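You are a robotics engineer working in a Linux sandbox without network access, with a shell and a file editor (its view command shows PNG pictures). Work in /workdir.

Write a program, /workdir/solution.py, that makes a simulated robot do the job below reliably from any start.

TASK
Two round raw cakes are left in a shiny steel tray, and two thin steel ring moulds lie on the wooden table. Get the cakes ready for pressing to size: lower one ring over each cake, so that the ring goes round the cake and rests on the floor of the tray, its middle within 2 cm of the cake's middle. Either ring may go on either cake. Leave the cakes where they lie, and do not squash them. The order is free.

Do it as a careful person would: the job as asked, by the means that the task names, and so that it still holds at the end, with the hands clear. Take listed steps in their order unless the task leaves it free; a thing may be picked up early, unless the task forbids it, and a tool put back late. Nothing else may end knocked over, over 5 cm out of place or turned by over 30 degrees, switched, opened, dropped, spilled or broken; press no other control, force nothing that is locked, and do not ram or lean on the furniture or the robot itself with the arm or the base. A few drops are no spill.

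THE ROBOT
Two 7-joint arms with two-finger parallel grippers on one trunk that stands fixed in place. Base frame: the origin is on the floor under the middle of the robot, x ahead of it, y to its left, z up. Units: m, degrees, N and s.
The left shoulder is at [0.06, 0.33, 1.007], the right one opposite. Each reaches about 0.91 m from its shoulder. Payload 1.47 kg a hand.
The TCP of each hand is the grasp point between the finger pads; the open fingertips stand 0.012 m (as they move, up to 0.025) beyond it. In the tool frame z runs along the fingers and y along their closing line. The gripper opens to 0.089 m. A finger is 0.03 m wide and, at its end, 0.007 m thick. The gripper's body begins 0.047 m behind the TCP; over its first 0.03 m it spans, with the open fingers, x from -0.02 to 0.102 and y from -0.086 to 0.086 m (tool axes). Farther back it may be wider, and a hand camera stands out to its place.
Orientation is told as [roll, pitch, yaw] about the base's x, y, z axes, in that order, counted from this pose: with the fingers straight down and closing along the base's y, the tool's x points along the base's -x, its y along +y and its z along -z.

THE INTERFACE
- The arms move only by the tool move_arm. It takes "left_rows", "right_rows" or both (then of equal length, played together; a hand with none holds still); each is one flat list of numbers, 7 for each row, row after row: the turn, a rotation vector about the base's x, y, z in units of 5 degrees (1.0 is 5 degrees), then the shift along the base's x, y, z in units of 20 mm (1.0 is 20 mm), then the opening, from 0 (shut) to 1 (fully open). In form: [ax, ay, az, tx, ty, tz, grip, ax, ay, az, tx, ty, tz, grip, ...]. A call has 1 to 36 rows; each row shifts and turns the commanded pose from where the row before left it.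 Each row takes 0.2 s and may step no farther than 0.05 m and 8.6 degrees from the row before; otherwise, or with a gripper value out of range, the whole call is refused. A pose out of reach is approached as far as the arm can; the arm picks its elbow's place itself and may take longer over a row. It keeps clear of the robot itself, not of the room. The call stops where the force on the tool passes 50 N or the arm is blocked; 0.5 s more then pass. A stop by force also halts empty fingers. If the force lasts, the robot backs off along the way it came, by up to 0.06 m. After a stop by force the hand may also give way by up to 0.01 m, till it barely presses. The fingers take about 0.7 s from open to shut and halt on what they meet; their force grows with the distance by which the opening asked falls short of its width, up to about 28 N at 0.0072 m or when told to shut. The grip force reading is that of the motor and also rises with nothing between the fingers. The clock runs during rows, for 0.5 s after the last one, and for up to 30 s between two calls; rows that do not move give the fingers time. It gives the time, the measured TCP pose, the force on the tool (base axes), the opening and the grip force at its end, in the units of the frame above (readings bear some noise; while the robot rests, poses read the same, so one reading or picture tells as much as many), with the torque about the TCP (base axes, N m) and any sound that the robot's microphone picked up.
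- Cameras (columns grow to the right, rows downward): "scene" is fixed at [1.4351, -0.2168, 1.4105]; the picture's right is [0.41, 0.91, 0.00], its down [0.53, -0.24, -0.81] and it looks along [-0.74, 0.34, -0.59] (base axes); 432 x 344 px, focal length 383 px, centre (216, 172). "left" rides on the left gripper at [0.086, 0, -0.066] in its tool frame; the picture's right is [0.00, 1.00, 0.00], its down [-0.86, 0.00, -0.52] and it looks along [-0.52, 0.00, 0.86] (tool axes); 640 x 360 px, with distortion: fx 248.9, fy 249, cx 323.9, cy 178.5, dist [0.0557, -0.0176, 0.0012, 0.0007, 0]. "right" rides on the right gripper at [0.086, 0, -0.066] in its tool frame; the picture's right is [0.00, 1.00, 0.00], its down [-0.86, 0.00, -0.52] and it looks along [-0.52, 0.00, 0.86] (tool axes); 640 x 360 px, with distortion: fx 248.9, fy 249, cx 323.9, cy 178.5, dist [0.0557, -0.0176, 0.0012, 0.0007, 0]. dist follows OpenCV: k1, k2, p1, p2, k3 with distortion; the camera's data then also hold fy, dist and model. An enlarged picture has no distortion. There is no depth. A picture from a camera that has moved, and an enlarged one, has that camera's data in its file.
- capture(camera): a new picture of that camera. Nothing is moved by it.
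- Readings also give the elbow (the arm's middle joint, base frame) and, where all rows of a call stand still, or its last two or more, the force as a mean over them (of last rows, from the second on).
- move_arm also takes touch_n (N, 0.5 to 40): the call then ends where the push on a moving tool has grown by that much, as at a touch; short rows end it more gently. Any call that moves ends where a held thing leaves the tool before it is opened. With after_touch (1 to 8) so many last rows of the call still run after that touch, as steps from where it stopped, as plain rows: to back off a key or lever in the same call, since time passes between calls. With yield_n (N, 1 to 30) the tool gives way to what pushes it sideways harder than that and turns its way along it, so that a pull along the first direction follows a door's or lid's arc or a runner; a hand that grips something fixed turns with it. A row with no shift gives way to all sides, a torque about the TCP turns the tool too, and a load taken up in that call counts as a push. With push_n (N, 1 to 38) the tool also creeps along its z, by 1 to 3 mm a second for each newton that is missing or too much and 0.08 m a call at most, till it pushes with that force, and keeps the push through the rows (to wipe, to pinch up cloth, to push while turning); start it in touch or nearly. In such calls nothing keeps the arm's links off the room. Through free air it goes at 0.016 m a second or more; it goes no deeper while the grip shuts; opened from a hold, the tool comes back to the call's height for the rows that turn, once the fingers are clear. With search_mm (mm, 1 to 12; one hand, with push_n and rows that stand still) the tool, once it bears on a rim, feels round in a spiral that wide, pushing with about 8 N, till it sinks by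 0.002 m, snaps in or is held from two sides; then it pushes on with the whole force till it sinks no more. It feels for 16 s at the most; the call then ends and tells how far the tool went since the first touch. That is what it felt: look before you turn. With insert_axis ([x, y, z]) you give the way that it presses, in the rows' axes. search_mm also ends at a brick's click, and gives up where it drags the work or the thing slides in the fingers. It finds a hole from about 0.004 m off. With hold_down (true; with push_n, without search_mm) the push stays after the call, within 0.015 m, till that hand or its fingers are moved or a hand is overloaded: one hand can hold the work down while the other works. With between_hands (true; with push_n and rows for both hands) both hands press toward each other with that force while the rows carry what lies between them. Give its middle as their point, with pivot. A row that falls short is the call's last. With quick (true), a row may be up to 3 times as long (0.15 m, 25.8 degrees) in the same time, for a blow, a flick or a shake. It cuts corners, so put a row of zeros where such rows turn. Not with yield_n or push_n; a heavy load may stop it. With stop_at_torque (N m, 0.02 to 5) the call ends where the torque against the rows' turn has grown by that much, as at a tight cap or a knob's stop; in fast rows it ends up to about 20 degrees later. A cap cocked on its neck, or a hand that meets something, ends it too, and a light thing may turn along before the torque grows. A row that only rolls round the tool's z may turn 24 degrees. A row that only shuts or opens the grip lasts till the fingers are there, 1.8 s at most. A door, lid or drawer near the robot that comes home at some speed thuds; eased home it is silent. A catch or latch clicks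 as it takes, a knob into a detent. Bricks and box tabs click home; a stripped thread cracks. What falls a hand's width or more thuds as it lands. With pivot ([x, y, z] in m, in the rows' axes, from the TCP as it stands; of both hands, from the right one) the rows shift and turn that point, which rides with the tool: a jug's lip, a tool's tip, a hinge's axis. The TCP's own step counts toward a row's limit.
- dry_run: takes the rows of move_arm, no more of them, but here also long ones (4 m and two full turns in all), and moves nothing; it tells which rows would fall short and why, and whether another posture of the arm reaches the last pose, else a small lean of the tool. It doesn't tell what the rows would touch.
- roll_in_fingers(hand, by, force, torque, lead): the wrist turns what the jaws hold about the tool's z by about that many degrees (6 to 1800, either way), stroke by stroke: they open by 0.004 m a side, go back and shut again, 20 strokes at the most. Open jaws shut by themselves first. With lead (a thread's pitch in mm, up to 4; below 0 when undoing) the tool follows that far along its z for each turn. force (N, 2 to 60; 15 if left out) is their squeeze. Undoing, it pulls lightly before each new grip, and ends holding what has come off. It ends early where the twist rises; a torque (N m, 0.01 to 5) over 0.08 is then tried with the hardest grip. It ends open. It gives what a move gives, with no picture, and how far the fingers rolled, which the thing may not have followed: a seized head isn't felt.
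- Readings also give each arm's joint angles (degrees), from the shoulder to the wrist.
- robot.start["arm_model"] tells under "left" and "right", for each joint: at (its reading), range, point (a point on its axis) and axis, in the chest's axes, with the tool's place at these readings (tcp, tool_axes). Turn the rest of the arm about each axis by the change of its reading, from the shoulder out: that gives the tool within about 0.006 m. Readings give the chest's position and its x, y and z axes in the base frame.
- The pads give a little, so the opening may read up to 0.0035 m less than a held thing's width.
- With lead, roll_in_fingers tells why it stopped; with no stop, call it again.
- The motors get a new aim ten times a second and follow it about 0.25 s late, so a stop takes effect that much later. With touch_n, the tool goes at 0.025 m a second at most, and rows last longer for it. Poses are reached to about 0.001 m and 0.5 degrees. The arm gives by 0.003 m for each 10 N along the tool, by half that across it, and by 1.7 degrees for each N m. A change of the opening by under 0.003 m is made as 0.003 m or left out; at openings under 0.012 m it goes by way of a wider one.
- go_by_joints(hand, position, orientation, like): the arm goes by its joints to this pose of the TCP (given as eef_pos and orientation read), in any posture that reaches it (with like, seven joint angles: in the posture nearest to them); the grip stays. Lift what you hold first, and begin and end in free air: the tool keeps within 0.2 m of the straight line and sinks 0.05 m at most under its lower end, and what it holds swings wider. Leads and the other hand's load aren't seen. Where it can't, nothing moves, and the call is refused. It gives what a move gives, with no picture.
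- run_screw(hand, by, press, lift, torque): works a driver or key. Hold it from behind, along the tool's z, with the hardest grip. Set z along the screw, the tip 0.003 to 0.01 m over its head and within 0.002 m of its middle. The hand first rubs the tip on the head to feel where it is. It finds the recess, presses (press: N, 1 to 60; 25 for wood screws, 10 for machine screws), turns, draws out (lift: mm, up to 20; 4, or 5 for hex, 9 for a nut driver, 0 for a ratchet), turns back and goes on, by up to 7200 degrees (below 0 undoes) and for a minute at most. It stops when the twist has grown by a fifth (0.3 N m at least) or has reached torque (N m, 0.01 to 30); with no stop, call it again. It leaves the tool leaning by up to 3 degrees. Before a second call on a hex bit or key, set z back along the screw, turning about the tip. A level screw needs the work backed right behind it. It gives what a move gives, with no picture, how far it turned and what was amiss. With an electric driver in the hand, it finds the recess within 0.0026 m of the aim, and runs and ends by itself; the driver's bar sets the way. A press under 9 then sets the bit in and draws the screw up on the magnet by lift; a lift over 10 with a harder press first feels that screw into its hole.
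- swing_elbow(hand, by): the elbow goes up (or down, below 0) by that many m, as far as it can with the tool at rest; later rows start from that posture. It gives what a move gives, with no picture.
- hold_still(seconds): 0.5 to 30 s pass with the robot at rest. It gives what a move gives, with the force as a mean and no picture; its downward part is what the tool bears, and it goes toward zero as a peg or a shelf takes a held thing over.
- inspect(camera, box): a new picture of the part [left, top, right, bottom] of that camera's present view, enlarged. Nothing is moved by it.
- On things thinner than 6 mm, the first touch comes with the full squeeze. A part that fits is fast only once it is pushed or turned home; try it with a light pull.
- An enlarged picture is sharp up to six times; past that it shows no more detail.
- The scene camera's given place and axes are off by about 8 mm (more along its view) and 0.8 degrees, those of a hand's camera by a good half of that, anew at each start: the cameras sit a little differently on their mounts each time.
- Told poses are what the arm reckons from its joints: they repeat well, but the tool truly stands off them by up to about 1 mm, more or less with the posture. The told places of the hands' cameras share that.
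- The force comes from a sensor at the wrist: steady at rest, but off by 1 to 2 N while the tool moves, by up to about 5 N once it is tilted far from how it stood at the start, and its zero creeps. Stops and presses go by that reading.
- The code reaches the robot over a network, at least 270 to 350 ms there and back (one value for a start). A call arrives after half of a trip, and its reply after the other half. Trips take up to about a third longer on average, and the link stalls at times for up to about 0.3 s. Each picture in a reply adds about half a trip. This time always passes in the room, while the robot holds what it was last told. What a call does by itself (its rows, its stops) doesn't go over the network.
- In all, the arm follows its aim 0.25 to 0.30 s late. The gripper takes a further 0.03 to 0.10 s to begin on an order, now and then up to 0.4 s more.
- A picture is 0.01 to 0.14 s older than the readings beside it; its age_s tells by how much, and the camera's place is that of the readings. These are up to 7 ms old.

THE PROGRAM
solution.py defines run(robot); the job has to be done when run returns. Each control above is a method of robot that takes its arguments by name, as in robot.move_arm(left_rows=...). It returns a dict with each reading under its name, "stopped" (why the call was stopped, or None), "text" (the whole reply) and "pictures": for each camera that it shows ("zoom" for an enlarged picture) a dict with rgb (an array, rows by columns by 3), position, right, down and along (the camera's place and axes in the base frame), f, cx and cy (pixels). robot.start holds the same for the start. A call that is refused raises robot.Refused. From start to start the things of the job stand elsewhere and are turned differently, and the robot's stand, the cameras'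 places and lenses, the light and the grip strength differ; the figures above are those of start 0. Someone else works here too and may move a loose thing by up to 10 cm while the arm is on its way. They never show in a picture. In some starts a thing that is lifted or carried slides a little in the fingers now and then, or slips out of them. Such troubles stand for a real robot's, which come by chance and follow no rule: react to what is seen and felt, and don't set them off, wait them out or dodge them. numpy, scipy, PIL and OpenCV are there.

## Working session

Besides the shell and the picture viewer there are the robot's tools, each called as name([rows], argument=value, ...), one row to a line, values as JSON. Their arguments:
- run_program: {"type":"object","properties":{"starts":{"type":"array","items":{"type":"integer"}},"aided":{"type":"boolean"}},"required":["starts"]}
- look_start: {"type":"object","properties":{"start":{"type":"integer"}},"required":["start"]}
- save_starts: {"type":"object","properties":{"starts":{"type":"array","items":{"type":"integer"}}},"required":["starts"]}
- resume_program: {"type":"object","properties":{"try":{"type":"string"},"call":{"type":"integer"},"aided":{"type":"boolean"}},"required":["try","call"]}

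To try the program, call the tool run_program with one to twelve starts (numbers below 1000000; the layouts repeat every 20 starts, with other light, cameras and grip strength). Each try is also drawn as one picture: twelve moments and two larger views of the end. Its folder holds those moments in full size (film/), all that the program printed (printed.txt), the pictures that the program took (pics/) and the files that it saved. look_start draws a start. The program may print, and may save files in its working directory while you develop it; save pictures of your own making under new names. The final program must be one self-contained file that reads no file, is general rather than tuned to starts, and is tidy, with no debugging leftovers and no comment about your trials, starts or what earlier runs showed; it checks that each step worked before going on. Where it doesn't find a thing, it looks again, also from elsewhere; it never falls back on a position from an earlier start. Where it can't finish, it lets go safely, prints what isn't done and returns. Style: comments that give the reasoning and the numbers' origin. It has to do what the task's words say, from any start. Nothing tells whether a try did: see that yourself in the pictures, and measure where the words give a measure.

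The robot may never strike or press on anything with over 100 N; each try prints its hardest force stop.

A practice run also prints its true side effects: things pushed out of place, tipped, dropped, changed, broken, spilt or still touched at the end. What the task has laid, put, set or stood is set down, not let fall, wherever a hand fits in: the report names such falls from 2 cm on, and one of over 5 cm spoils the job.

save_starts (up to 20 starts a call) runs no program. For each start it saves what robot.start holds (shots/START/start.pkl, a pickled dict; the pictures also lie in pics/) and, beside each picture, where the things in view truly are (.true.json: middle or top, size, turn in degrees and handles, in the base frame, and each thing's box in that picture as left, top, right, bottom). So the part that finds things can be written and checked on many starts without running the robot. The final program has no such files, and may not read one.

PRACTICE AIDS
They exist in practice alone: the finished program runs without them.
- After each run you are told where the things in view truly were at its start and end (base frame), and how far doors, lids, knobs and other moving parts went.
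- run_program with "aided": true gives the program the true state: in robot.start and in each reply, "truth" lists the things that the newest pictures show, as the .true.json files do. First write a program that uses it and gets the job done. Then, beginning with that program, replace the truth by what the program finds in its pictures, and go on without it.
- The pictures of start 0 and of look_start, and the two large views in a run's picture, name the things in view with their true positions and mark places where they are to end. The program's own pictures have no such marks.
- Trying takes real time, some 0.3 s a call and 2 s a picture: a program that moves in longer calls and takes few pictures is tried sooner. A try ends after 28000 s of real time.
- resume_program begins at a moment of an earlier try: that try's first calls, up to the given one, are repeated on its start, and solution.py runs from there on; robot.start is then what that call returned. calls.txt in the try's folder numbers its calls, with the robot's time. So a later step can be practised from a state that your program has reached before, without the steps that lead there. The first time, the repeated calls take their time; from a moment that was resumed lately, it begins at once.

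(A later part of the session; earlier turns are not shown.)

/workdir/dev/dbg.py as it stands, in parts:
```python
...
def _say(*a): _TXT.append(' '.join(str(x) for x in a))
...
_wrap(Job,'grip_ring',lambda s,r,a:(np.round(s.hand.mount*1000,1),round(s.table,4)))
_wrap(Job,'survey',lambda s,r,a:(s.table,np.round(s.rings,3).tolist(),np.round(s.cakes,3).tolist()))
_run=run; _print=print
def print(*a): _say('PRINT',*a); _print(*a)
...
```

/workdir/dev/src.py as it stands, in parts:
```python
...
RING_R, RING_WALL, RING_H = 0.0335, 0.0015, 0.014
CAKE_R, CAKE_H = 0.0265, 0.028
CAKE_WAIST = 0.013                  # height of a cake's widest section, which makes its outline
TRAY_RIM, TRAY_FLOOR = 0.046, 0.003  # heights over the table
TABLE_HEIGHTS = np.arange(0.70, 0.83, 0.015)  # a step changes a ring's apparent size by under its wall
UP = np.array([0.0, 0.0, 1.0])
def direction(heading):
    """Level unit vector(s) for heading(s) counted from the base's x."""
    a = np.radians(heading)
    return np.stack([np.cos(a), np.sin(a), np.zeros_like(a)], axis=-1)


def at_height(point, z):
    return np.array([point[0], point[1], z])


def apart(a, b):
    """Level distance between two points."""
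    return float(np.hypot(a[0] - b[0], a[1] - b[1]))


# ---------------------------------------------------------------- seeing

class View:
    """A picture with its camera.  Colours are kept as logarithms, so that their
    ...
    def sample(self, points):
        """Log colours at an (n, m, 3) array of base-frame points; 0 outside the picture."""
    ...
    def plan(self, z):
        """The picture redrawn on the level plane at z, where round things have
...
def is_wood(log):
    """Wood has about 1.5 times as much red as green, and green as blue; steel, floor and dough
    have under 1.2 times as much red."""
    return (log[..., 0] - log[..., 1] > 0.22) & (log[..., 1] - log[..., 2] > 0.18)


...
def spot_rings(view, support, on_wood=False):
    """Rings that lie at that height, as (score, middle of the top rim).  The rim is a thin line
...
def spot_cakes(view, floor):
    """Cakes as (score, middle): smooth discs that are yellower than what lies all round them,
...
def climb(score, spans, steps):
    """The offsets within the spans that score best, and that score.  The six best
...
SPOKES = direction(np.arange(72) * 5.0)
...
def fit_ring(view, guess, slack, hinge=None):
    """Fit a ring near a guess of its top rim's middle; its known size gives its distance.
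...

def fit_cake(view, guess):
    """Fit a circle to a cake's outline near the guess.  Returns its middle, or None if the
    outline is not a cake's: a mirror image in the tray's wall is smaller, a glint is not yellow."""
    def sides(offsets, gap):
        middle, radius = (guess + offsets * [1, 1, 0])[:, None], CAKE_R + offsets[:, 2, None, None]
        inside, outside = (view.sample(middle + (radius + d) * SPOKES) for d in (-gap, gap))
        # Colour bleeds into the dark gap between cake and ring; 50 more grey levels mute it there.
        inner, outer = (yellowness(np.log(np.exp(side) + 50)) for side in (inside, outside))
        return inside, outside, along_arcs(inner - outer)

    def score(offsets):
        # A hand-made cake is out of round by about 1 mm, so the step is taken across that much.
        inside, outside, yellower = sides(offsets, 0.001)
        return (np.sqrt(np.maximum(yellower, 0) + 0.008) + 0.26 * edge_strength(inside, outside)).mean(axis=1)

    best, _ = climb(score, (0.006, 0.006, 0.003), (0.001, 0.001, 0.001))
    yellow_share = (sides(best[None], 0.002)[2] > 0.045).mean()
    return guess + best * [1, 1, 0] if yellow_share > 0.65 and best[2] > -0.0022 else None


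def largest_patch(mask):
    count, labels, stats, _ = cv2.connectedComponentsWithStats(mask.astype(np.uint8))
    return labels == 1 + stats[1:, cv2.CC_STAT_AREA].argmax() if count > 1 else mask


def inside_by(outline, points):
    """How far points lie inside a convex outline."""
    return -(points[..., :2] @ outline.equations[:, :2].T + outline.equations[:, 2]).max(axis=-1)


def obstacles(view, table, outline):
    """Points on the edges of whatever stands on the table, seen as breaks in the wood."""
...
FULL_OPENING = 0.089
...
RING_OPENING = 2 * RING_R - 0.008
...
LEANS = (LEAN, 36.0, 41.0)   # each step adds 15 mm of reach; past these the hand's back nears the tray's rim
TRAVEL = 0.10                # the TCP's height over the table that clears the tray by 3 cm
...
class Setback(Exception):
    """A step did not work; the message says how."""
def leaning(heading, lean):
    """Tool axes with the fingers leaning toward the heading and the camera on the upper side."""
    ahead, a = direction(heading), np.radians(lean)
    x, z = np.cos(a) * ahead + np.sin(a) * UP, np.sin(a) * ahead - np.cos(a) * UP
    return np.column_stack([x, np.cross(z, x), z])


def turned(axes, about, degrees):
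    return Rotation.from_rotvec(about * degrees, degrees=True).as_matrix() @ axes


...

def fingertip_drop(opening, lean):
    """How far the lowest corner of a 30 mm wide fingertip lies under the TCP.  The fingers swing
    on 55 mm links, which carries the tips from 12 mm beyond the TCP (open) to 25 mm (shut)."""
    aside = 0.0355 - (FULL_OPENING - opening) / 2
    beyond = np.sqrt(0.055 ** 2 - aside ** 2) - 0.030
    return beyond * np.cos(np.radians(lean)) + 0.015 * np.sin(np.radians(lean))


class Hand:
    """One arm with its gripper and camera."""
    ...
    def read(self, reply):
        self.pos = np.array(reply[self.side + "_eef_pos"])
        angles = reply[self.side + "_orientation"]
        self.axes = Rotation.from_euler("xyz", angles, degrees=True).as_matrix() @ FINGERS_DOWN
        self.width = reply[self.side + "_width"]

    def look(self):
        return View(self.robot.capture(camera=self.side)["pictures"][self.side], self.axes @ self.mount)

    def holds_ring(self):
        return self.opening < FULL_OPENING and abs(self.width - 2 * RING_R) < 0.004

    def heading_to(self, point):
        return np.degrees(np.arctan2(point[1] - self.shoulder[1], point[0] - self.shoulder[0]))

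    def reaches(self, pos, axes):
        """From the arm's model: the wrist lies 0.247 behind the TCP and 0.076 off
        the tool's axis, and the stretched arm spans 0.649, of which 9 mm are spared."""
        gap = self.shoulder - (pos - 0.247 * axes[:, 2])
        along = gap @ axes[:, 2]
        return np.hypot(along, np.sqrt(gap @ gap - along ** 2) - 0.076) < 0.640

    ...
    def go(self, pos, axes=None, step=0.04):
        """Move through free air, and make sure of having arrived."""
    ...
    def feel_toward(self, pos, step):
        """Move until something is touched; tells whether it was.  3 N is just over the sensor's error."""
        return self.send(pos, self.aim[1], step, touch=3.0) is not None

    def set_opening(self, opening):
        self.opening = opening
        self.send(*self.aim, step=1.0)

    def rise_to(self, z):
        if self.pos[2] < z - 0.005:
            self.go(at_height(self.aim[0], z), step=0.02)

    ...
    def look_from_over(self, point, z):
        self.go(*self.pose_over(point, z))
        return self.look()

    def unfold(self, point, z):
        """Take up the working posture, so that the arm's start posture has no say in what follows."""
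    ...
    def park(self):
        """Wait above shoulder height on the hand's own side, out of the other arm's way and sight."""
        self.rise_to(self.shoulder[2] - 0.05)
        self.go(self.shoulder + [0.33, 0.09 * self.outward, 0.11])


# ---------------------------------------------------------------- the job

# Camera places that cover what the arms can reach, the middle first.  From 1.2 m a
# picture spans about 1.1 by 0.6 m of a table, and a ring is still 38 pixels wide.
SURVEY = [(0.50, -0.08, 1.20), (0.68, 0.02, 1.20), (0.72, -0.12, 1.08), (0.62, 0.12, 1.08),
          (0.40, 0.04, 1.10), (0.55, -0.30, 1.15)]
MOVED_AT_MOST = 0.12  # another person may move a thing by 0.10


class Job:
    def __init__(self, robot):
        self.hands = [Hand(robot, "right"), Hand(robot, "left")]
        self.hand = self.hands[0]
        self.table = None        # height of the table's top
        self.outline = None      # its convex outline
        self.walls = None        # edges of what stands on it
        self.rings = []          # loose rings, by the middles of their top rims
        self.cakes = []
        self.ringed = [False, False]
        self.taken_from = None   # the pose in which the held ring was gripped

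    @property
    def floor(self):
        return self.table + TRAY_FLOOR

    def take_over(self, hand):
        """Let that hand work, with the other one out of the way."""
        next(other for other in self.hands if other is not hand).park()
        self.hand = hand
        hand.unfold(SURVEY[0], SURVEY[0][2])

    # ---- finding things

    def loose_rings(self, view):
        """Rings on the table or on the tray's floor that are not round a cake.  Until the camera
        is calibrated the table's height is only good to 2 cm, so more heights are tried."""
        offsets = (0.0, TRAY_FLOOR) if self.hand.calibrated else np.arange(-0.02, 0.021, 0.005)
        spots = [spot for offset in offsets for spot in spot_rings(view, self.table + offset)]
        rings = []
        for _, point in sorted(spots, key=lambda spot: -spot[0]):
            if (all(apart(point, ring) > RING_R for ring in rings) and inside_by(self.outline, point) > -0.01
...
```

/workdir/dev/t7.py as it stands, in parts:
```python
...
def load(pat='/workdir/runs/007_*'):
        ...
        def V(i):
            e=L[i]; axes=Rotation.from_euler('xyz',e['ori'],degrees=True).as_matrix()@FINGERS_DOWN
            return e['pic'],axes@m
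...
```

```bash
cd /workdir && cp dev/src.py dev/src_v1.py && python - <<'E'
s=open('dev/src.py').read()

# ---- leaning ring fit
s=s.replace('''def fit_cake(view, guess):''','''def fit_leaning_ring(views, near, support, flat_rings):
    """Search within 8 cm of a point for a ring that leans on something.  Its wall then shows as
    a band of one even colour with an edge to each side; two views tell which way it leans.
    Returns its middle and its axis, or None."""
    # Brightness and two hues; the hues count more, as they differ less.
    channels = np.array([[0.33, 0.33, 0.33], [1.4, -1.4, 0], [-0.7, -0.7, 1.4]], np.float32).T

    def contrast(difference):
        size = np.linalg.norm(difference @ channels, axis=-1)
        return (size / (size + 0.15)).mean(axis=1)  # levels off, so that no few strong edges decide

    def pose(guesses):
        """A guess is a shift in x and y and a level rotation vector; the ring's low edge is on the support."""
        turn = Rotation.from_rotvec(guesses[:, 2:] @ np.eye(2, 3), degrees=True).as_matrix()
        tilt = np.radians(np.hypot(guesses[:, 2], guesses[:, 3]))
        z = support + RING_R * np.sin(tilt) + RING_H / 2 * np.cos(tilt)
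        return np.column_stack([near[:2] + guesses[:, :2], z]), turn, np.degrees(tilt)

    def score(guesses, spokes, gap):
        middle, turn, tilt = pose(guesses)
        # On a cake a ring leans by about 22 degrees, on the tray's wall by 40 to 60.
        likely = (tilt > 12) & (tilt < 72)
        for ring in flat_rings:
            likely &= np.hypot(*(middle - ring)[:, :2].T) > RING_R
        spokes, axis, total = spokes @ turn.transpose(0, 2, 1), turn[:, None, :, 2], 0
        wall = middle[:, None] + (RING_R - RING_WALL / 2) * spokes
        for view in views:
            across = np.cross(wall - view.eye, np.cross(axis, spokes))
            across /= np.linalg.norm(across, axis=-1, keepdims=True)
            half = sum(size / 2 * np.abs((across * way).sum(axis=-1, keepdims=True))
                       for size, way in ((RING_H, axis), (RING_WALL, spokes)))
            on, off = (view.sample(np.hstack([wall + d * across, wall - d * across]))
                       for d in (np.maximum(half - gap, 0), half + gap))
            colour = on.mean(axis=1, keepdims=True)
            likely &= (off[..., 0] > 0).all(axis=1) & ~is_wood(colour[:, 0])
            total += contrast(on - off) - contrast(on - colour)
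        return np.where(likely, total / len(views), -1)

    rough, _ = climb(lambda guesses: score(guesses, SPOKES[::4], 0.002), (0.08, 0.08, 60, 60), (0.004, 0.004, 10, 10))
    fine, clear = climb(lambda steps: score(rough + steps, SPOKES, 0.001), (0.002, 0.002, 6, 6), (0.001, 0.001, 3, 3))
    middle, turn, _ = pose((rough + fine)[None])
    return (middle[0], turn[0, :, 2]) if clear > 0.07 else None  # a ring scores 0.12 to 0.3, the tray's wall 0.04


def fit_cake(view, guess):''')

s=s.replace('''def fingertip_drop(opening, lean):''','''def fingertip_drop(opening, axes):''')
s=s.replace('''    return beyond * np.cos(np.radians(lean)) + 0.015 * np.sin(np.radians(lean))''','''    return beyond * abs(axes[2, 2]) + 0.015 * abs(axes[2, 0])''')
s=s.replace('''def at_height(point, z):''','''def heading_of(vector):
    return float(np.degrees(np.arctan2(vector[1], vector[0])))


def at_height(point, z):''')
s=s.replace('''    return float(np.hypot(a[0] - b[0], a[1] - b[1]))
''','''    return float(np.hypot(a[0] - b[0], a[1] - b[1]))


def away_from(others, point, distance=RING_R):
    return all(apart(point, other) > distance for other in others)
''')
s=s.replace('''        return np.degrees(np.arctan2(point[1] - self.shoulder[1], point[0] - self.shoulder[0]))''','''        return heading_of(point - self.shoulder)''')
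s=s[:s.index('# ---------------------------------------------------------------- the job')]
s+='''# ---------------------------------------------------------------- the job

# Camera places that cover what the arms can reach, the middle first.  From 1.2 m a
# picture spans about 1.1 by 0.6 m of a table, and a ring is still 38 pixels wide.
SURVEY = np.array([(0.50, -0.08, 1.20), (0.68, 0.02, 1.20), (0.72, -0.12, 1.08), (0.62, 0.12, 1.08),
                   (0.40, 0.04, 1.10), (0.55, -0.30, 1.15)])
MOVED_AT_MOST = 0.12  # another person may move a thing by 0.10


class Job:
    def __init__(self, robot):
        self.hands = [Hand(robot, "right"), Hand(robot, "left")]
        self.hand = self.hands[0]
        self.table = None       # height of the table's top
        self.outline = None     # its convex outline
        self.walls = None       # edges of what stands on it
        self.cakes = []
        self.loose = []         # rings that lie flat and are still to be placed, by their top rims' middles
        self.placed = []        # rings that have been set down round a cake
        self.put_back = None    # place and tool axes for laying the held ring down again
        self.free_spot = None   # the last place on the table from which a ring was taken
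        self.lost_at = None     # where the fingers last parted from a ring that was not in its place
        self.regrips = 0
        self.vain_surveys = 0

    @property
    def floor(self):
        return self.table + TRAY_FLOOR

    def ring_missing(self):
        return len(self.loose) + len(self.placed) < 2

    def take_over(self, hand):
        """Let that hand work, with the other one out of the way."""
        next(other for other in self.hands if other is not hand).park()
        self.hand = hand
        hand.unfold(SURVEY[0], SURVEY[0][2])

    # ---- finding things

    def look_closely_at(self, point):
        self.hand.rise_to(self.table + TRAVEL)
        return self.hand.look_from_over(point, self.table + 0.22)

    def loose_rings(self, view):
        """Rings that lie flat on the table or on the tray's floor, other than those placed.  Until the
        camera is calibrated the table's height is only good to 2 cm, so more heights are tried."""
        offsets = (0.0, TRAY_FLOOR) if self.hand.calibrated else np.arange(-0.02, 0.021, 0.005)
        spots = [spot for offset in offsets for spot in spot_rings(view, self.table + offset)]
        rings = []
        for _, point in sorted(spots, key=lambda spot: -spot[0]):
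            if away_from(rings + self.placed, point) and inside_by(self.outline, point) > -0.01:
                rings.append(point)
        return rings

    def note_rings(self, view, sure_within=0.0):
        """Add the loose rings that a view shows, and forget those that it would have had to show."""
        seen = self.loose_rings(view)
        self.loose = seen + [r for r in self.loose if away_from(seen, r) and apart(r, view.eye) > sure_within]

    def survey(self):
        """Look over the table from one place after another, until both cakes and both rings are found."""
        self.loose, views, wood, refuted = [], [], [], []
        for count, place in enumerate(SURVEY, 1):
            views.append(self.hand.look_from_over(place, place[2]))
            if self.table is None:
                # The height at which a ring on wood has its true size is the table's.
                spots = [(score, z) for z in TABLE_HEIGHTS for score, _ in spot_rings(views[-1], z, on_wood=True)]
                self.table = max(spots)[1] if spots else None
            if self.table is None or count < 2:  # one view may be spoilt by glare or the fingers
                continue
            fresh = views[len(wood):]
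            for view in fresh:
                points, log, _ = view.plan(self.table)
                wood.append(points[largest_patch(is_wood(log))][:, :2])
            self.outline = ConvexHull(np.vstack(wood))
            self.walls = np.vstack([obstacles(view, self.table, self.outline) for view in views])
            for view in fresh:
                self.note_rings(view)
            spots = [spot for view in fresh for spot in spot_cakes(view, self.floor)]
            for _, point in sorted(spots, key=lambda spot: -spot[0])[:6]:
                if (len(self.cakes) < 2 and inside_by(self.outline, point) > CAKE_R
                        and away_from(self.cakes + refuted, point, 1.5 * CAKE_R)):
                    cake = self.cake_in(self.look_closely_at(point), point, 0.03, self.cakes)
                    (refuted if cake is None else self.cakes).append(point if cake is None else cake)
            if len(self.cakes) == 2 and not self.ring_missing():
                return
        self.vain_surveys += 1

    def find_lost_ring(self):
        """A ring that has slipped out mostly lies flat, but it may lean on the tray's wall or on
        a cake.  The arm runs on for some 5 cm after a slip, so the search begins behind the hand."""
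        ahead = direction(self.hand.heading_to(self.lost_at) + 60 * self.vain_surveys)
        for along in (-0.03, -0.13, 0.07):
            near, views = self.lost_at + along * ahead, []
            for shift in (0.02, -0.04):
                views.append(self.look_closely_at(near + shift * ahead))
                self.note_rings(views[-1])
                if not self.ring_missing():
                    return
            fit = fit_leaning_ring(views, near, self.table + TRAY_FLOOR / 2, self.loose + self.placed)
            if fit is not None:
                self.lay_flat(*fit)
                self.note_rings(self.look_closely_at(self.free_spot))
                if self.ring_missing():
                    raise Setback("the fallen ring does not lie flat yet")
                return

    def cake_in(self, view, near, within, others):
        """The cake in a close view that lies nearest to where it is expected, or None."""
        spots = [point for _, point in spot_cakes(view, self.floor)] + [at_height(near, self.floor + CAKE_WAIST)]
        for point in sorted(spots, key=lambda spot: apart(spot, near)):
            if apart(point, near) < within and away_from(others, point, 1.5 * CAKE_R):
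                cake = fit_cake(view, point)
                if cake is not None:
                    return cake
        return None

    def track_cake(self, view, near):
        """Measure anew the cake that lay nearest to a point."""
        self.cakes.sort(key=lambda cake: apart(cake, near))
        cake = self.cake_in(view, self.cakes.pop(0), MOVED_AT_MOST, self.cakes)
        if cake is None:
            raise Setback("a cake is not to be seen where it lay")
        self.cakes.append(cake)
        return cake

    def check_placed(self, ring):
        """Make sure that a placed ring lies round its cake and flat on the tray's
        floor; returns how far their middles are apart."""
        view = self.look_closely_at(ring)
        cake = self.track_cake(view, ring)
        seat = at_height(cake, self.floor + RING_H)
        fit = fit_ring(view, seat, (0.009, 0.009, 0.012))
        # A ring that is caught on the cake's shoulder has its middle 7 mm or more too high.
        if fit is None or abs(fit[0][2] - seat[2]) > 0.005:
            self.placed = [other for other in self.placed if other is not ring]
            self.lost_at = ring
            raise Setback("a ring is not seen lying round its cake")
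        return apart(fit[0], cake)

    def measure_ring(self, near, within):
        """Take a picture and fit the loose ring that lies within that distance of a point."""
        view = self.hand.look()
        spots = [ring for ring in self.loose_rings(view) if apart(ring, near) < within]
        fit = fit_ring(view, min(spots, key=lambda ring: apart(ring, near)) if spots else near, (0.002, 0.002, 0.009))
        if fit is None:
            raise Setback("the ring is no longer where it lay")
        return fit[0]

    def measure_held(self, view, in_tool):
        """The held ring's place and tip, given its last place in tool axes; it may have slid down."""
        hand = self.hand
        fit = fit_ring(view, hand.pos + hand.axes @ in_tool - 0.003 * UP, (0.0021, 0.007, 0.010), hand.axes[:, 1])
        if fit is None:
            raise Setback("the ring is not to be seen in the fingers")
        return fit

    def calibrate(self, ring, axes):
        """The camera sits up to 1 cm off its told place.  Swing the hand about the ring: that
        error swings with it while the ring stays put, which tells the two apart."""
        hand = self.hand
        offset = axes.T @ (UP * (TRAVEL - RING_H))
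        ahead = np.cross(UP, axes[:, 1])
        seen, poses = [], []
        for about, degrees in ((UP, 30), (ahead, 20), (UP, -30), (ahead, -20), (UP, 0)):
            swung = turned(axes, about, degrees)
            if hand.reaches(ring + swung @ offset, swung):
                hand.go(ring + swung @ offset, swung)
                seen.append(self.measure_ring(ring, 0.025))
                poses.append(hand.axes)
        # ring = seen + pose @ error, for each pose; a weak pull toward no error keeps it well posed.
        matrix = np.vstack([np.hstack([np.eye(3), -pose]) for pose in poses] + [0.1 * np.eye(6)[3:]])
        target = np.concatenate(seen + [np.zeros(3)])
        solution = np.linalg.lstsq(matrix, target, rcond=None)[0]
        if np.abs(matrix @ solution - target).max() > 0.003:  # thrice the arm's own error
            raise Setback("the ring moved while the camera was being calibrated")
        hand.mount += solution[3:]
        hand.calibrated = True
        if self.free_spot is None:  # no touch has measured the table yet
            self.table = solution[2] - RING_H
        return solution[:3]

    # ---- planning

    def clear_axes(self, hand, target, lean, walls):
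        """The tool axes, in reach at a ring or cake, that leave the open fingers most room.
        None if there are none, or if a finger would come down on another ring or a cake."""
        others = [p for p in self.loose + self.cakes if apart(p, target) > CAKE_R]
        natural, best = hand.heading_to(target), (-np.inf, None)
        for swing in range(-60, 61, 4):
            axes, ahead = leaning(natural + swing, lean), direction(natural + swing)

            def room(points, back, wide):
                """Distance to the ground under the fingers, negative within it."""
                offset = np.reshape(points, (-1, 3)) - target
                along, aside = offset @ ahead, np.abs(offset @ axes[:, 1])
                out = np.array([np.maximum(-back - along, along - 0.022), np.maximum(RING_R - aside, aside - wide)])
                distance = np.where((out < 0).all(axis=0), out.max(axis=0), np.hypot(*np.maximum(out, 0)))
                return distance.min(initial=1.0)

            # The leaning fingers spread back and outward with height: first their
            # extent at a ring's height, then at the tray rim's.
            to_things, to_walls = room(others, 0.016, 0.054) - RING_R, room(walls, 0.04, 0.075)
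            tips = target + np.outer((-0.048, 0.048), axes[:, 1])
            if (to_things > 0 and inside_by(self.outline, tips).max() > 0.012  # one tip must find the table
                    and all(hand.reaches(at_height(target + 0.012 * ahead, self.table + z), axes)
                            for z in (0.02, TRAVEL))):
                # More than 3 cm of room gains nothing, and a swing of 10 degrees has to win 1 mm.
                merit = min(2 * to_things, to_walls, 0.03) - 0.0001 * abs(swing)
                best = max(best, (merit, axes), key=lambda choice: choice[0])
        return best[1]

    def plan_transfer(self):
        """Hand, lean, ring and cake: the working hand, the least lean and the shortest way that will do."""
        bare = [cake for cake in self.cakes if away_from(self.placed, cake)]
        if not bare or not self.loose:
            raise Setback("no loose ring is found" if bare else "no bare cake is found")
        pairs = sorted(itertools.product(self.loose, bare), key=lambda pair: apart(*pair))
        hands = sorted(self.hands, key=lambda hand: hand is not self.hand)
        for hand, pair, lean in itertools.product(hands, pairs, LEANS):
            if all(self.clear_axes(hand, target, lean, self.walls) is not None for target in pair):
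                return hand, lean, *pair
        self.loose = []
        self.vain_surveys += 1
        raise Setback("no hand can take a ring to a cake")

    # ---- doing

    def grip_ring(self, ring, lean):
        """Take the ring that lies at or near that place; returns its place in tool axes."""
        hand = self.hand
        # From a little behind the ring, the fingers hide none of its surroundings.
        view = hand.look_from_over(ring - 0.04 * direction(hand.heading_to(ring)), self.table + 0.30)
        self.note_rings(view, sure_within=0.12)
        if away_from(self.loose, ring, 0.02):
            raise Setback("the ring has been moved")
        ring = min(self.loose, key=lambda other: apart(other, ring))
        axes = self.clear_axes(hand, ring, lean, obstacles(view, self.table, self.outline))
        if axes is None:
            raise Setback("the fingers have no room at the ring")
        hand.go(at_height(ring, self.table + TRAVEL), axes)
        ring = self.measure_ring(ring, 0.02)
        if not hand.calibrated:
            ring = self.calibrate(ring, axes)

        # The ring may be moved at any time: look again just above it, and once more around it.
        open_drop = fingertip_drop(FULL_OPENING, axes)
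        if hand.feel_toward(at_height(ring, ring[2] + open_drop + 0.015), 0.005):
            raise Setback("something is in the fingers' way")
        ring = self.measure_ring(ring, 0.008)
        touched = hand.feel_toward(at_height(ring, ring[2] - RING_H + open_drop - 0.008), 0.002)
        ring = self.measure_ring(ring, 0.008)
        support = hand.pos[2] - open_drop
        error = support + RING_H - ring[2]
        if not touched or abs(error) > 0.007:  # half a ring's height
            raise Setback("the fingertips did not come down beside the ring")
        # The touch is a better measure of height than the camera, so it corrects that.
        hand.mount += hand.axes.T @ (error * UP)
        ring = ring + error * UP
        if self.free_spot is None or support < self.table + TRAY_FLOOR / 2:
            self.table, self.free_spot = support, ring

        # The tips end 1 mm over the table, for the deepest hold on the low wall.
        hand.go(at_height(ring, support + fingertip_drop(2 * RING_R, axes) + 0.001), axes)
        self.loose = [other for other in self.loose if apart(other, ring) > RING_R]
        self.put_back = ring, axes
        hand.shut_on_ring()
        return hand.axes.T @ (ring - hand.pos) * [1, 0, 1]  # shutting centres it between the fingers

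    def lift_ring(self, in_tool):
        """Lift the ring over the height of the tray's rim, with 12 mm to spare for a slide.  A ring
        that has slid hangs by its last few mm, so it is better taken afresh, up to three times."""
        hand = self.hand
        clear = self.table + TRAY_RIM + 0.012 + RING_H
        hand.rise_to(clear - (hand.axes @ in_tool)[2])
        ring, tip = self.measure_held(hand.look(), in_tool)
        slid = np.linalg.norm(ring - hand.pos - hand.axes @ in_tool)
        if (slid > 0.0035 or abs(tip) > 8) and self.regrips < 3:
            self.regrips += 1
            raise Setback("the ring has shifted in the fingers")
        return hand.axes.T @ (ring - hand.pos), clear

    def set_ring(self, cake, in_tool, height, lean):
        """Carry the ring to a cake, with its top at that height, and lower it round the cake."""
        hand = self.hand
        for _ in range(3):  # follows a cake that has been moved
            expected = cake
            axes = self.clear_axes(hand, expected, lean, self.walls)
            if axes is None:
                raise Setback("the cake lies out of the hand's reach")
            # From 12 mm beyond the cake, the camera sees all of it through the ring.
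            beyond = at_height(expected, height) + 0.012 * np.cross(UP, axes[:, 1])
            hand.go(beyond - axes @ in_tool, axes, step=0.03)
            view = hand.look()
            cake = self.track_cake(view, expected)
            if apart(cake, expected) < 0.012:
                break
        ring, tip = self.measure_held(view, in_tool)

        # Ring and cake are measured in one picture, so the camera's errors cancel.  The ring has
        # 5 mm of play to each side; it goes down only once it is within 2 mm of the middle.
        above = self.floor + CAKE_H + 0.006 + RING_H
        for _ in range(6):
            in_tool = hand.axes.T @ (ring - hand.pos)
            if abs(tip) > 5:
                axes = turned(axes, axes[:, 1], -tip)
            hand.rise_to(above - (axes @ in_tool)[2])
            hand.go(at_height(cake, above) - axes @ in_tool, axes, step=0.02)
            view = hand.look()
            cake = self.track_cake(view, cake)
            ring, tip = self.measure_held(view, in_tool)
            if apart(ring, cake) > 0.002 or abs(tip) > 8:
                continue
            # At 6 mm a second, the arm's lag adds too little to the touch to dent a cake.
            in_tool = hand.axes.T @ (ring - hand.pos)
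            hand.feel_toward(at_height(cake, self.floor + RING_H - 0.005) - hand.axes @ in_tool, 0.0012)
            ring, tip = self.measure_held(hand.look(), in_tool + hand.axes.T @ (0.003 * UP))
            if ring[2] - RING_H < self.floor + 0.004:
                hand.set_opening(FULL_OPENING)
                self.placed.append(ring)
                return
        raise Setback("the ring would not go down round the cake")

    def lay_flat(self, middle, axis):
        """Take a leaning ring by the ends of its level diameter, and lay it on the table."""
        hand = self.hand
        downhill = direction(heading_of(axis))
        outward = np.sign(downhill @ (middle - hand.shoulder))  # 1 if the far side is the low one
        # A steep hand passes the tray's rim best; leaning or swinging it is for reach.
        for swing, lean in itertools.product((0, -20, 20), (15.0, *LEANS)):
            axes = leaning(heading_of(outward * downhill) + swing, lean)
            # The pads reach 7 mm past the ring's middle and keep 6 mm off what it leans on.
            pos = middle + 0.006 * downhill - 0.012 * axes[:, 2]
            pos[2] = max(pos[2], self.floor + fingertip_drop(2 * RING_R, axes) + 0.001)
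            over = at_height(pos, self.table + TRAVEL)
            if hand.reaches(pos, axes) and hand.reaches(over, axes):
                break
        else:
            raise Setback("the fallen ring is out of reach")
        hand.go(over, axes)
        if hand.feel_toward(pos, 0.002):
            raise Setback("something is in the fingers' way")
        # A change of lean levels the ring as far as the hand stays clear of the table.
        level = np.clip(lean + outward * np.degrees(np.arccos(axis[2])), 0, LEANS[-1])
        self.put_back = self.free_spot, leaning(hand.heading_to(self.free_spot), level)
        hand.shut_on_ring()
        self.let_go()

    def let_go(self):
        """Lay a ring that is still held down again, open the fingers and rise clear."""
        hand = self.hand
        if hand.holds_ring():
            place, axes = self.put_back
            try:
                if apart(hand.pos, place) > 0.01:
                    hand.rise_to(self.table + TRAVEL)
                    hand.go(at_height(place, self.table + TRAVEL), axes, step=0.03)
                hand.feel_toward(at_height(place, self.table + fingertip_drop(2 * RING_R, axes) - 0.004), 0.003)
            except Setback as setback:
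                print(f"Setback: {setback}.")
        if hand.opening < FULL_OPENING:
            self.lost_at = hand.pos
            hand.set_opening(FULL_OPENING)
        if self.table is not None:
            hand.rise_to(self.table + TRAVEL)

    def advance(self):
        """Bring one more ring to its cake; returns whether the job is then done."""
        if self.ring_missing() and self.lost_at is not None:
            self.find_lost_ring()
        if self.ring_missing() or len(self.cakes) < 2:
            self.survey()
        if len(self.placed) < 2:
            hand, lean, ring, cake = self.plan_transfer()
            if hand is not self.hand:
                self.take_over(hand)
            self.set_ring(cake, *self.lift_ring(self.grip_ring(ring, lean)), lean)
        if len(self.cakes) < len(self.placed):
            raise Setback("a cake is not found")
        gaps = [1000 * self.check_placed(ring) for ring in self.placed[::-1]]
        if len(gaps) == 2:
            print(f"Both rings lie round their cakes, {gaps[0]:.0f} and {gaps[1]:.0f} mm off the middle.")
        return len(gaps) == 2


def run(robot):
    job = Job(robot)
    done = False
    try:
        job.take_over(job.hand)
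        for _ in range(24):  # two rounds do the job; the rest are for setbacks
            try:
                done = job.advance()
            except (Setback, robot.Refused) as setback:
                print(f"Setback: {setback}.")
                job.let_go()
            if done or job.vain_surveys >= 3:
                break
        job.hand.rise_to(job.hand.shoulder[2])
    except (Setback, robot.Refused) as setback:
        print(f"Stopping: {setback}.")
    if not done:
        print(f"Not done: {len(job.placed)} of the 2 rings are set round a cake, and the result is unchecked.")
'''
s=s.replace('''    def rise_to(self, z):''','''    def shut_on_ring(self):
        self.set_opening(RING_OPENING)
        if not self.holds_ring():
            raise Setback("the fingers did not shut on the ring")

    def rise_to(self, z):''')
open('dev/src.py','w').write(s)
d=open('dev/dbg.py').read()
d=d.replace("np.round(s.rings,3)","np.round(s.loose,3)")
d=d.replace("_run=run;","""_flr=fit_leaning_ring
def fit_leaning_ring(*a):
    r=_flr(*a); c=[t for t in _T['truth'] if t['name']=='ring mould']
    _say('    leaning',None if r is None else (np.round(r[0],4),round(np.degrees(np.arccos(r[1][2]))),round(heading_of(r[1]))),[(t['centre'],t['tilt']) for t in c]); return r
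_run=run;""")
open('dev/dbg.py','w').write(d)
E
cat > dev/t11.py <<'E'
from t7 import load
from src import *
import time
from multiprocessing import Pool
def one(s):
    name,pics,c,tilt=s; V=[View(*p) for p in pics]; t=time.time()
    r=fit_leaning_ring([V[1],V[3]],c+[-0.023,-0.009,0],0.7615,[]); t=time.time()-t
    n=fit_leaning_ring([V[1],V[3]],c+[-0.023,-0.009,0],0.7615,[c+0.012*direction(a) for a in (0,90,180,270)])
    fl=[max([round(float(sc),2) for z in (0.76,0.763) for sc,p in spot_rings(v,z) if apart(p,c)<0.03],default=0) for v in V]
    return name,tilt,None if r is None else (np.round((r[0]-c)*1000),round(np.degrees(np.arccos(r[1][2]))),round(heading_of(r[1]))),n,'flat',fl,round(t,1)
if __name__=='__main__':
    for o in Pool(2).map(one,load()): print(*o)
E
cd dev && time python t11.py
```

```text
20:14 54 (array([ 0.,  0., -2.]), 54, 45) None flat [0, 0, 0, 0] 3.3
20:23 22 (array([-0.,  1., -1.]), 25, -152) None flat [0, 0, 0, 0] 3.3
21:14 55 (array([-1., -2.,  1.]), 56, -135) None flat [0, 0, 0, 0] 3.3
21:23 45 (array([-0., -0., -2.]), 45, 46) None flat [0, 0, 0, 0] 3.4
22:14 44 (array([-2.,  0., -2.]), 44, 46) None flat [0, 0, 0, 0] 3.1
23:23 59 (array([-2.,  1.,  2.]), 59, -135) None flat [0, 0, 0, 0] 3.0
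25:14 60 (array([ 1., -2.,  2.]), 61, -135) None flat [0, 0, 0, 0] 3.2
25:23 23 (array([ 1., -1., -0.]), 27, -155) None flat [0, 0, 0, 0] 3.0
27:14 40 (array([ 0., -1., -2.]), 39, 47) None flat [0, 0, 0, 0] 3.0
27:23 47 (array([-1., -0., -2.]), 46, 46) None flat [0, 0, 0, 0] 3.0
29:23 21 (array([ 1.,  0., -1.]), 22, -140) None flat [0, 0, 0, 0] 3.0
real	0m45.343s
user	1m22.392s
sys	0m0.829s
```

```bash
cd /workdir && cat > dev/exp2.py <<'E'

# ---- EXPERIMENT: deliberate drops on the way, followed by the program's own recovery
_X={'rng':None,'n':0}
_set_ring=Job.set_ring
def _dropping(job, cake, in_tool, height, lean):
    hand=job.hand
    if _X['rng'] is None: _X['rng']=np.random.default_rng(int(hand.robot.start['pictures']['scene']['rgb'].astype(int).sum()))
    rng=_X['rng']; _X['n']+=1
    if _X['n'] not in (1,3): return _set_ring(job,cake,in_tool,height,lean)
    kind=rng.choice(['rim','rim','cake','cake','beyond','floor'])
    axes=job.clear_axes(hand,cake,lean,job.walls)
    goal=at_height(cake,height)-axes@in_tool; start=hand.aim[0]
    n=np.linalg.norm(goal-start); cosv=(goal-start)@direction(46.0)/n
    back={'rim':(0.139+rng.uniform(-0.045,0.025))/cosv,'cake':rng.uniform(0.0,0.055),'beyond':-0.012,'floor':rng.uniform(0.06,0.09)}[kind]
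    moving = kind!='beyond' and rng.random()<0.5
    end=start+(goal-start)*(1-back/n); g0=RING_OPENING/FULL_OPENING
    if moving:
        d=(goal-start)/n; hand.go(end-0.06*d,axes,step=0.03)
        row=lambda g:[0,0,0,*map(float,d*1.5),g]
        hand.read(hand.robot.move_arm(**{hand.side+'_rows':row(g0)*2+row(0.85)*(2 if back>0.05 else 1)}))
        hand.aim=hand.pos,hand.axes
    else:
        hand.go(end,axes,step=0.03)
        hand.read(hand.robot.move_arm(**{hand.side+'_rows':[0,0,0,0,0,0,0.82]*2}))
    hand.read(hand.robot.move_arm(**{hand.side+'_rows':[0,0,0,0,0,0,g0]*2}))
    raise Setback('TEST DROP %s %s %.3f'%(kind,moving,back))
Job.set_ring=_dropping
E
cat dev/src.py dev/dbg.py dev/exp2.py > solution.py; python -m pyflakes dev/src.py 2>/dev/null | head
```

```text
(no output)
```

run_program(starts=[20,21,22,23,25,27], aided=true)

```text
start 20: the program ran to its end; ended at 439 s after 245 calls; force stops 0; side effects: ring mould was let fall 4 cm into its place; picture: runs/008_start20/film.png
truly, at the start (base frame, m): ring mould middle [0.501, -0.021, 0.767], turned 77.0 degrees; tray bottom top [0.841, 0.217, 0.763], turned -44.0 degrees; ring mould middle [0.594, -0.123, 0.767], turned -51.0 degrees; raw cake middle [0.671, 0.159, 0.777]; raw cake middle [0.771, 0.059, 0.775]; dough lump middle [0.772, -0.195, 0.771]
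truly, at the end (base frame, m): ring mould middle [0.648, 0.14, 0.784], turned -22.0 degrees; tray bottom top [0.841, 0.217, 0.764], turned -44.0 degrees; ring mould middle [0.594, -0.123, 0.767], turned -51.0 degrees; raw cake middle [0.671, 0.159, 0.777]; raw cake middle [0.771, 0.059, 0.775]; steel tray middle [0.841, 0.217, 0.783], turned -44.0 degrees; dough lump middle [0.772, -0.195, 0.771]
Setback: TEST DROP beyond False -0.012.
Setback: the right arm falls short of [0.676 0.167 0.843].
Setback: TEST DROP cake True 0.026.
Setback: the right arm falls short of [0.641 0.134 0.86 ].
Setback: the right arm falls short of [0.641 0.134 0.86 ].
Setback: the right arm falls short of [0.641 0.134 0.86 ].
Setback: the right arm falls short of [0.641 0.134 0.86 ].
Setback: the right arm falls short of [0.583 0.193 0.86 ].
Setback: the right arm falls short of [0.641 0.134 0.86 ].
Setback: the right arm falls short of [0.583 0.194 0.86 ].
Setback: the right arm falls short of [0.641 0.134 0.86 ].
Setback: the right arm falls short of [0.641 0.134 0.86 ].
Setback: the right arm falls short of [0.581 0.191 0.86 ].
Setback: the right arm falls short of [0.687 0.171 0.88 ].
Setback: the right arm falls short of [0.583 0.194 0.86 ].
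Setback: the right arm falls short of [0.641 0.134 0.86 ].
Setback: the right arm falls short of [0.641 0.134 0.86 ].
Setback: the right arm falls short of [0.579 0.189 0.86 ].
Setback: the right arm falls short of [0.581 0.191 0.86 ].
Setback: the right arm falls short of [0.641 0.134 0.86 ].
Setback: the right arm falls short of [0.641 0.134 0.86 ].
Setback: the right arm falls short of [0.641 0.134 0.86 ].
Setback: the right arm falls short of [0.641 0.134 0.86 ].
Setback: the right arm falls short of [0.583 0.193 0.86 ].
Stopping: the right arm falls short of [0.572 0.13  1.007].
Not done: 0 of the 2 rings are set round a cake, and the result is unchecked.

start 21: the program ran to its end; ended at 573 s after 282 calls; force stops 0; side effects: none; picture: runs/008_start21/film.png
truly, at the start (base frame, m): ring mould middle [0.466, -0.033, 0.767], turned 107.0 degrees; tray bottom top [0.876, 0.111, 0.763], turned -44.0 degrees; ring mould middle [0.597, -0.179, 0.767], turned -98.0 degrees; raw cake middle [0.707, 0.053, 0.777]; raw cake middle [0.806, -0.047, 0.775]
truly, at the end (base frame, m): ring mould middle [0.705, 0.051, 0.77], turned 99.0 degrees; tray bottom top [0.876, 0.111, 0.763], turned -44.0 degrees; ring mould middle [0.807, -0.045, 0.77], turned -154.0 degrees; raw cake middle [0.707, 0.053, 0.777]; raw cake middle [0.806, -0.047, 0.775]; steel tray middle [0.876, 0.111, 0.783], turned -44.0 degrees; dough lump middle [0.808, -0.301, 0.771]
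Setback: the ring is no longer where it lay.
Setback: the ring has been moved.
Setback: the ring has shifted in the fingers.
Setback: TEST DROP cake True 0.022.
Setback: the ring has been moved.
Setback: no hand can take a ring to a cake.
Setback: no loose ring is found.
Setback: TEST DROP cake True 0.044.
Setback: the fallen ring is out of reach.
Setback: the fallen ring is out of reach.
Setback: the fallen ring is out of reach.
Setback: the fallen ring is out of reach.
Setback: the fallen ring is out of reach.
Setback: the fingertips did not come down beside the ring.
Setback: the ring has shifted in the fingers.
Setback: the fallen ring is out of reach.
Both rings lie round their cakes, 1 and 3 mm off the middle.

start 22: the program ran to its end; ended at 240 s after 125 calls; force stops 0; side effects: ring tipped; picture: runs/008_start22/film.png
truly, at the start (base frame, m): ring mould middle [0.525, -0.102, 0.767], turned 162.0 degrees; tray bottom top [0.841, 0.147, 0.763], turned -44.0 degrees; ring mould middle [0.64, -0.157, 0.767], turned -60.0 degrees; raw cake middle [0.671, 0.088, 0.777]; raw cake middle [0.771, -0.011, 0.775]
truly, at the end (base frame, m): ring mould middle [0.672, 0.088, 0.77], turned 116.0 degrees; tray bottom top [0.841, 0.147, 0.763], turned -44.0 degrees; ring mould middle [0.773, -0.01, 0.77], turned -63.0 degrees; raw cake middle [0.671, 0.088, 0.777]; raw cake middle [0.771, -0.011, 0.775]; steel tray middle [0.841, 0.147, 0.783], turned -44.0 degrees; dough lump middle [0.772, -0.265, 0.771]
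Setback: the ring is no longer where it lay.
Setback: the ring has been moved.
Setback: TEST DROP rim False 0.111.
Setback: the ring slipped out of the fingers.
Both rings lie round their cakes, 0 and 1 mm off the middle.

start 23: the program ran to its end; ended at 739 s after 435 calls; force stops 0; side effects: ring mould was let fall 4 cm into its place; picture: runs/008_start23/film.png
truly, at the start (base frame, m): ring mould middle [0.401, -0.012, 0.767], turned -145.0 degrees; tray bottom top [0.805, 0.111, 0.763], turned -44.0 degrees; ring mould middle [0.473, -0.116, 0.767], turned -156.0 degrees; raw cake middle [0.636, 0.053, 0.777]; raw cake middle [0.736, -0.047, 0.775]; dough lump middle [0.737, -0.301, 0.771]; steel tray middle [0.805, 0.111, 0.783], turned -44.0 degrees
truly, at the end (base frame, m): ring mould middle [0.544, 0.034, 0.77], turned -147.0 degrees; tray bottom top [0.805, 0.111, 0.764], turned -44.0 degrees; ring mould middle [0.445, -0.109, 0.767], turned -158.0 degrees; raw cake middle [0.636, 0.053, 0.777]; raw cake middle [0.736, -0.047, 0.775]; steel tray middle [0.805, 0.111, 0.783], turned -44.0 degrees; dough lump middle [0.737, -0.301, 0.771]
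Setback: TEST DROP rim False 0.111.
Setback: the right arm falls short of [0.651 0.057 0.844].
Setback: the right arm falls short of [0.652 0.06  0.845].
Setback: the ring slipped out of the fingers.
Setback: the right arm falls short of [0.651 0.056 0.844].
Setback: the ring has shifted in the fingers.
Setback: the ring slipped out of the fingers.
Setback: the ring has shifted in the fingers.
Setback: the right arm falls short of [0.651 0.057 0.844].
Setback: the right arm falls short of [0.651 0.056 0.844].
Setback: the ring has shifted in the fingers.
Setback: the right arm falls short of [0.651 0.057 0.844].
Setback: the right arm falls short of [0.65  0.056 0.844].
Setback: the right arm falls short of [0.651 0.057 0.844].
Setback: the right arm falls short of [0.65  0.056 0.844].
Setback: the right arm falls short of [0.65  0.056 0.845].
Setback: the ring slipped out of the fingers.
Setback: something is in the fingers' way.
Setback: the fingertips did not come down beside the ring.
Setback: something is in the fingers' way.
Setback: the fingertips did not come down beside the ring.
Setback: the fingertips did not come down beside the ring.
Setback: the fingertips did not come down beside the ring.
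Setback: the fingertips did not come down beside the ring.
Setback: the fingertips did not come down beside the ring.
Stopping: the right arm falls short of [0.544 0.035 1.007].
Not done: 0 of the 2 rings are set round a cake, and the result is unchecked.

start 25: the program ran to its end; ended at 299 s after 156 calls; force stops 0; side effects: none; picture: runs/008_start25/film.png
truly, at the start (base frame, m): ring mould middle [0.417, -0.084, 0.767], turned 27.0 degrees; tray bottom top [0.841, 0.076, 0.763], turned -44.0 degrees; ring mould middle [0.564, -0.195, 0.767], turned 26.0 degrees; raw cake middle [0.671, 0.018, 0.777]; raw cake middle [0.771, -0.082, 0.775]
truly, at the end (base frame, m): ring mould middle [0.671, 0.018, 0.77], turned 23.0 degrees; tray bottom top [0.841, 0.076, 0.763], turned -44.0 degrees; ring mould middle [0.772, -0.08, 0.77], turned 2.0 degrees; raw cake middle [0.671, 0.018, 0.777]; raw cake middle [0.771, -0.082, 0.775]; steel tray middle [0.841, 0.076, 0.783], turned -44.0 degrees; dough lump middle [0.772, -0.336, 0.771]
Setback: TEST DROP rim True 0.171.
Setback: the ring is no longer where it lay.
Setback: the ring has been moved.
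Setback: the ring has shifted in the fingers.
Setback: TEST DROP cake False 0.031.
Both rings lie round their cakes, 0 and 0 mm off the middle.

start 27: the program ran to its end; ended at 235 s after 127 calls; force stops 0; side effects: none; picture: runs/008_start27/film.png
truly, at the start (base frame, m): ring mould middle [0.348, 0.016, 0.767], turned 109.0 degrees; tray bottom top [0.77, 0.147, 0.763], turned -44.0 degrees; ring mould middle [0.52, -0.116, 0.767], turned 60.0 degrees; raw cake middle [0.601, 0.088, 0.777]; raw cake middle [0.7, -0.011, 0.775]; dough lump middle [0.702, -0.265, 0.771]; dough strip middle [0.813, -0.416, 0.769]; steel tray middle [0.77, 0.147, 0.783], turned -44.0 degrees
truly, at the end (base frame, m): ring mould middle [0.601, 0.088, 0.77], turned 66.0 degrees; tray bottom top [0.77, 0.147, 0.763], turned -44.0 degrees; ring mould middle [0.702, -0.01, 0.77], turned 97.0 degrees; raw cake middle [0.601, 0.088, 0.777]; raw cake middle [0.7, -0.011, 0.775]; steel tray middle [0.77, 0.147, 0.783], turned -44.0 degrees; dough lump middle [0.702, -0.265, 0.771]
Setback: TEST DROP beyond False -0.012.
Setback: the ring is no longer where it lay.
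Setback: the ring has been moved.
Setback: TEST DROP floor False 0.082.
Both rings lie round their cakes, 1 and 0 mm off the middle.
```

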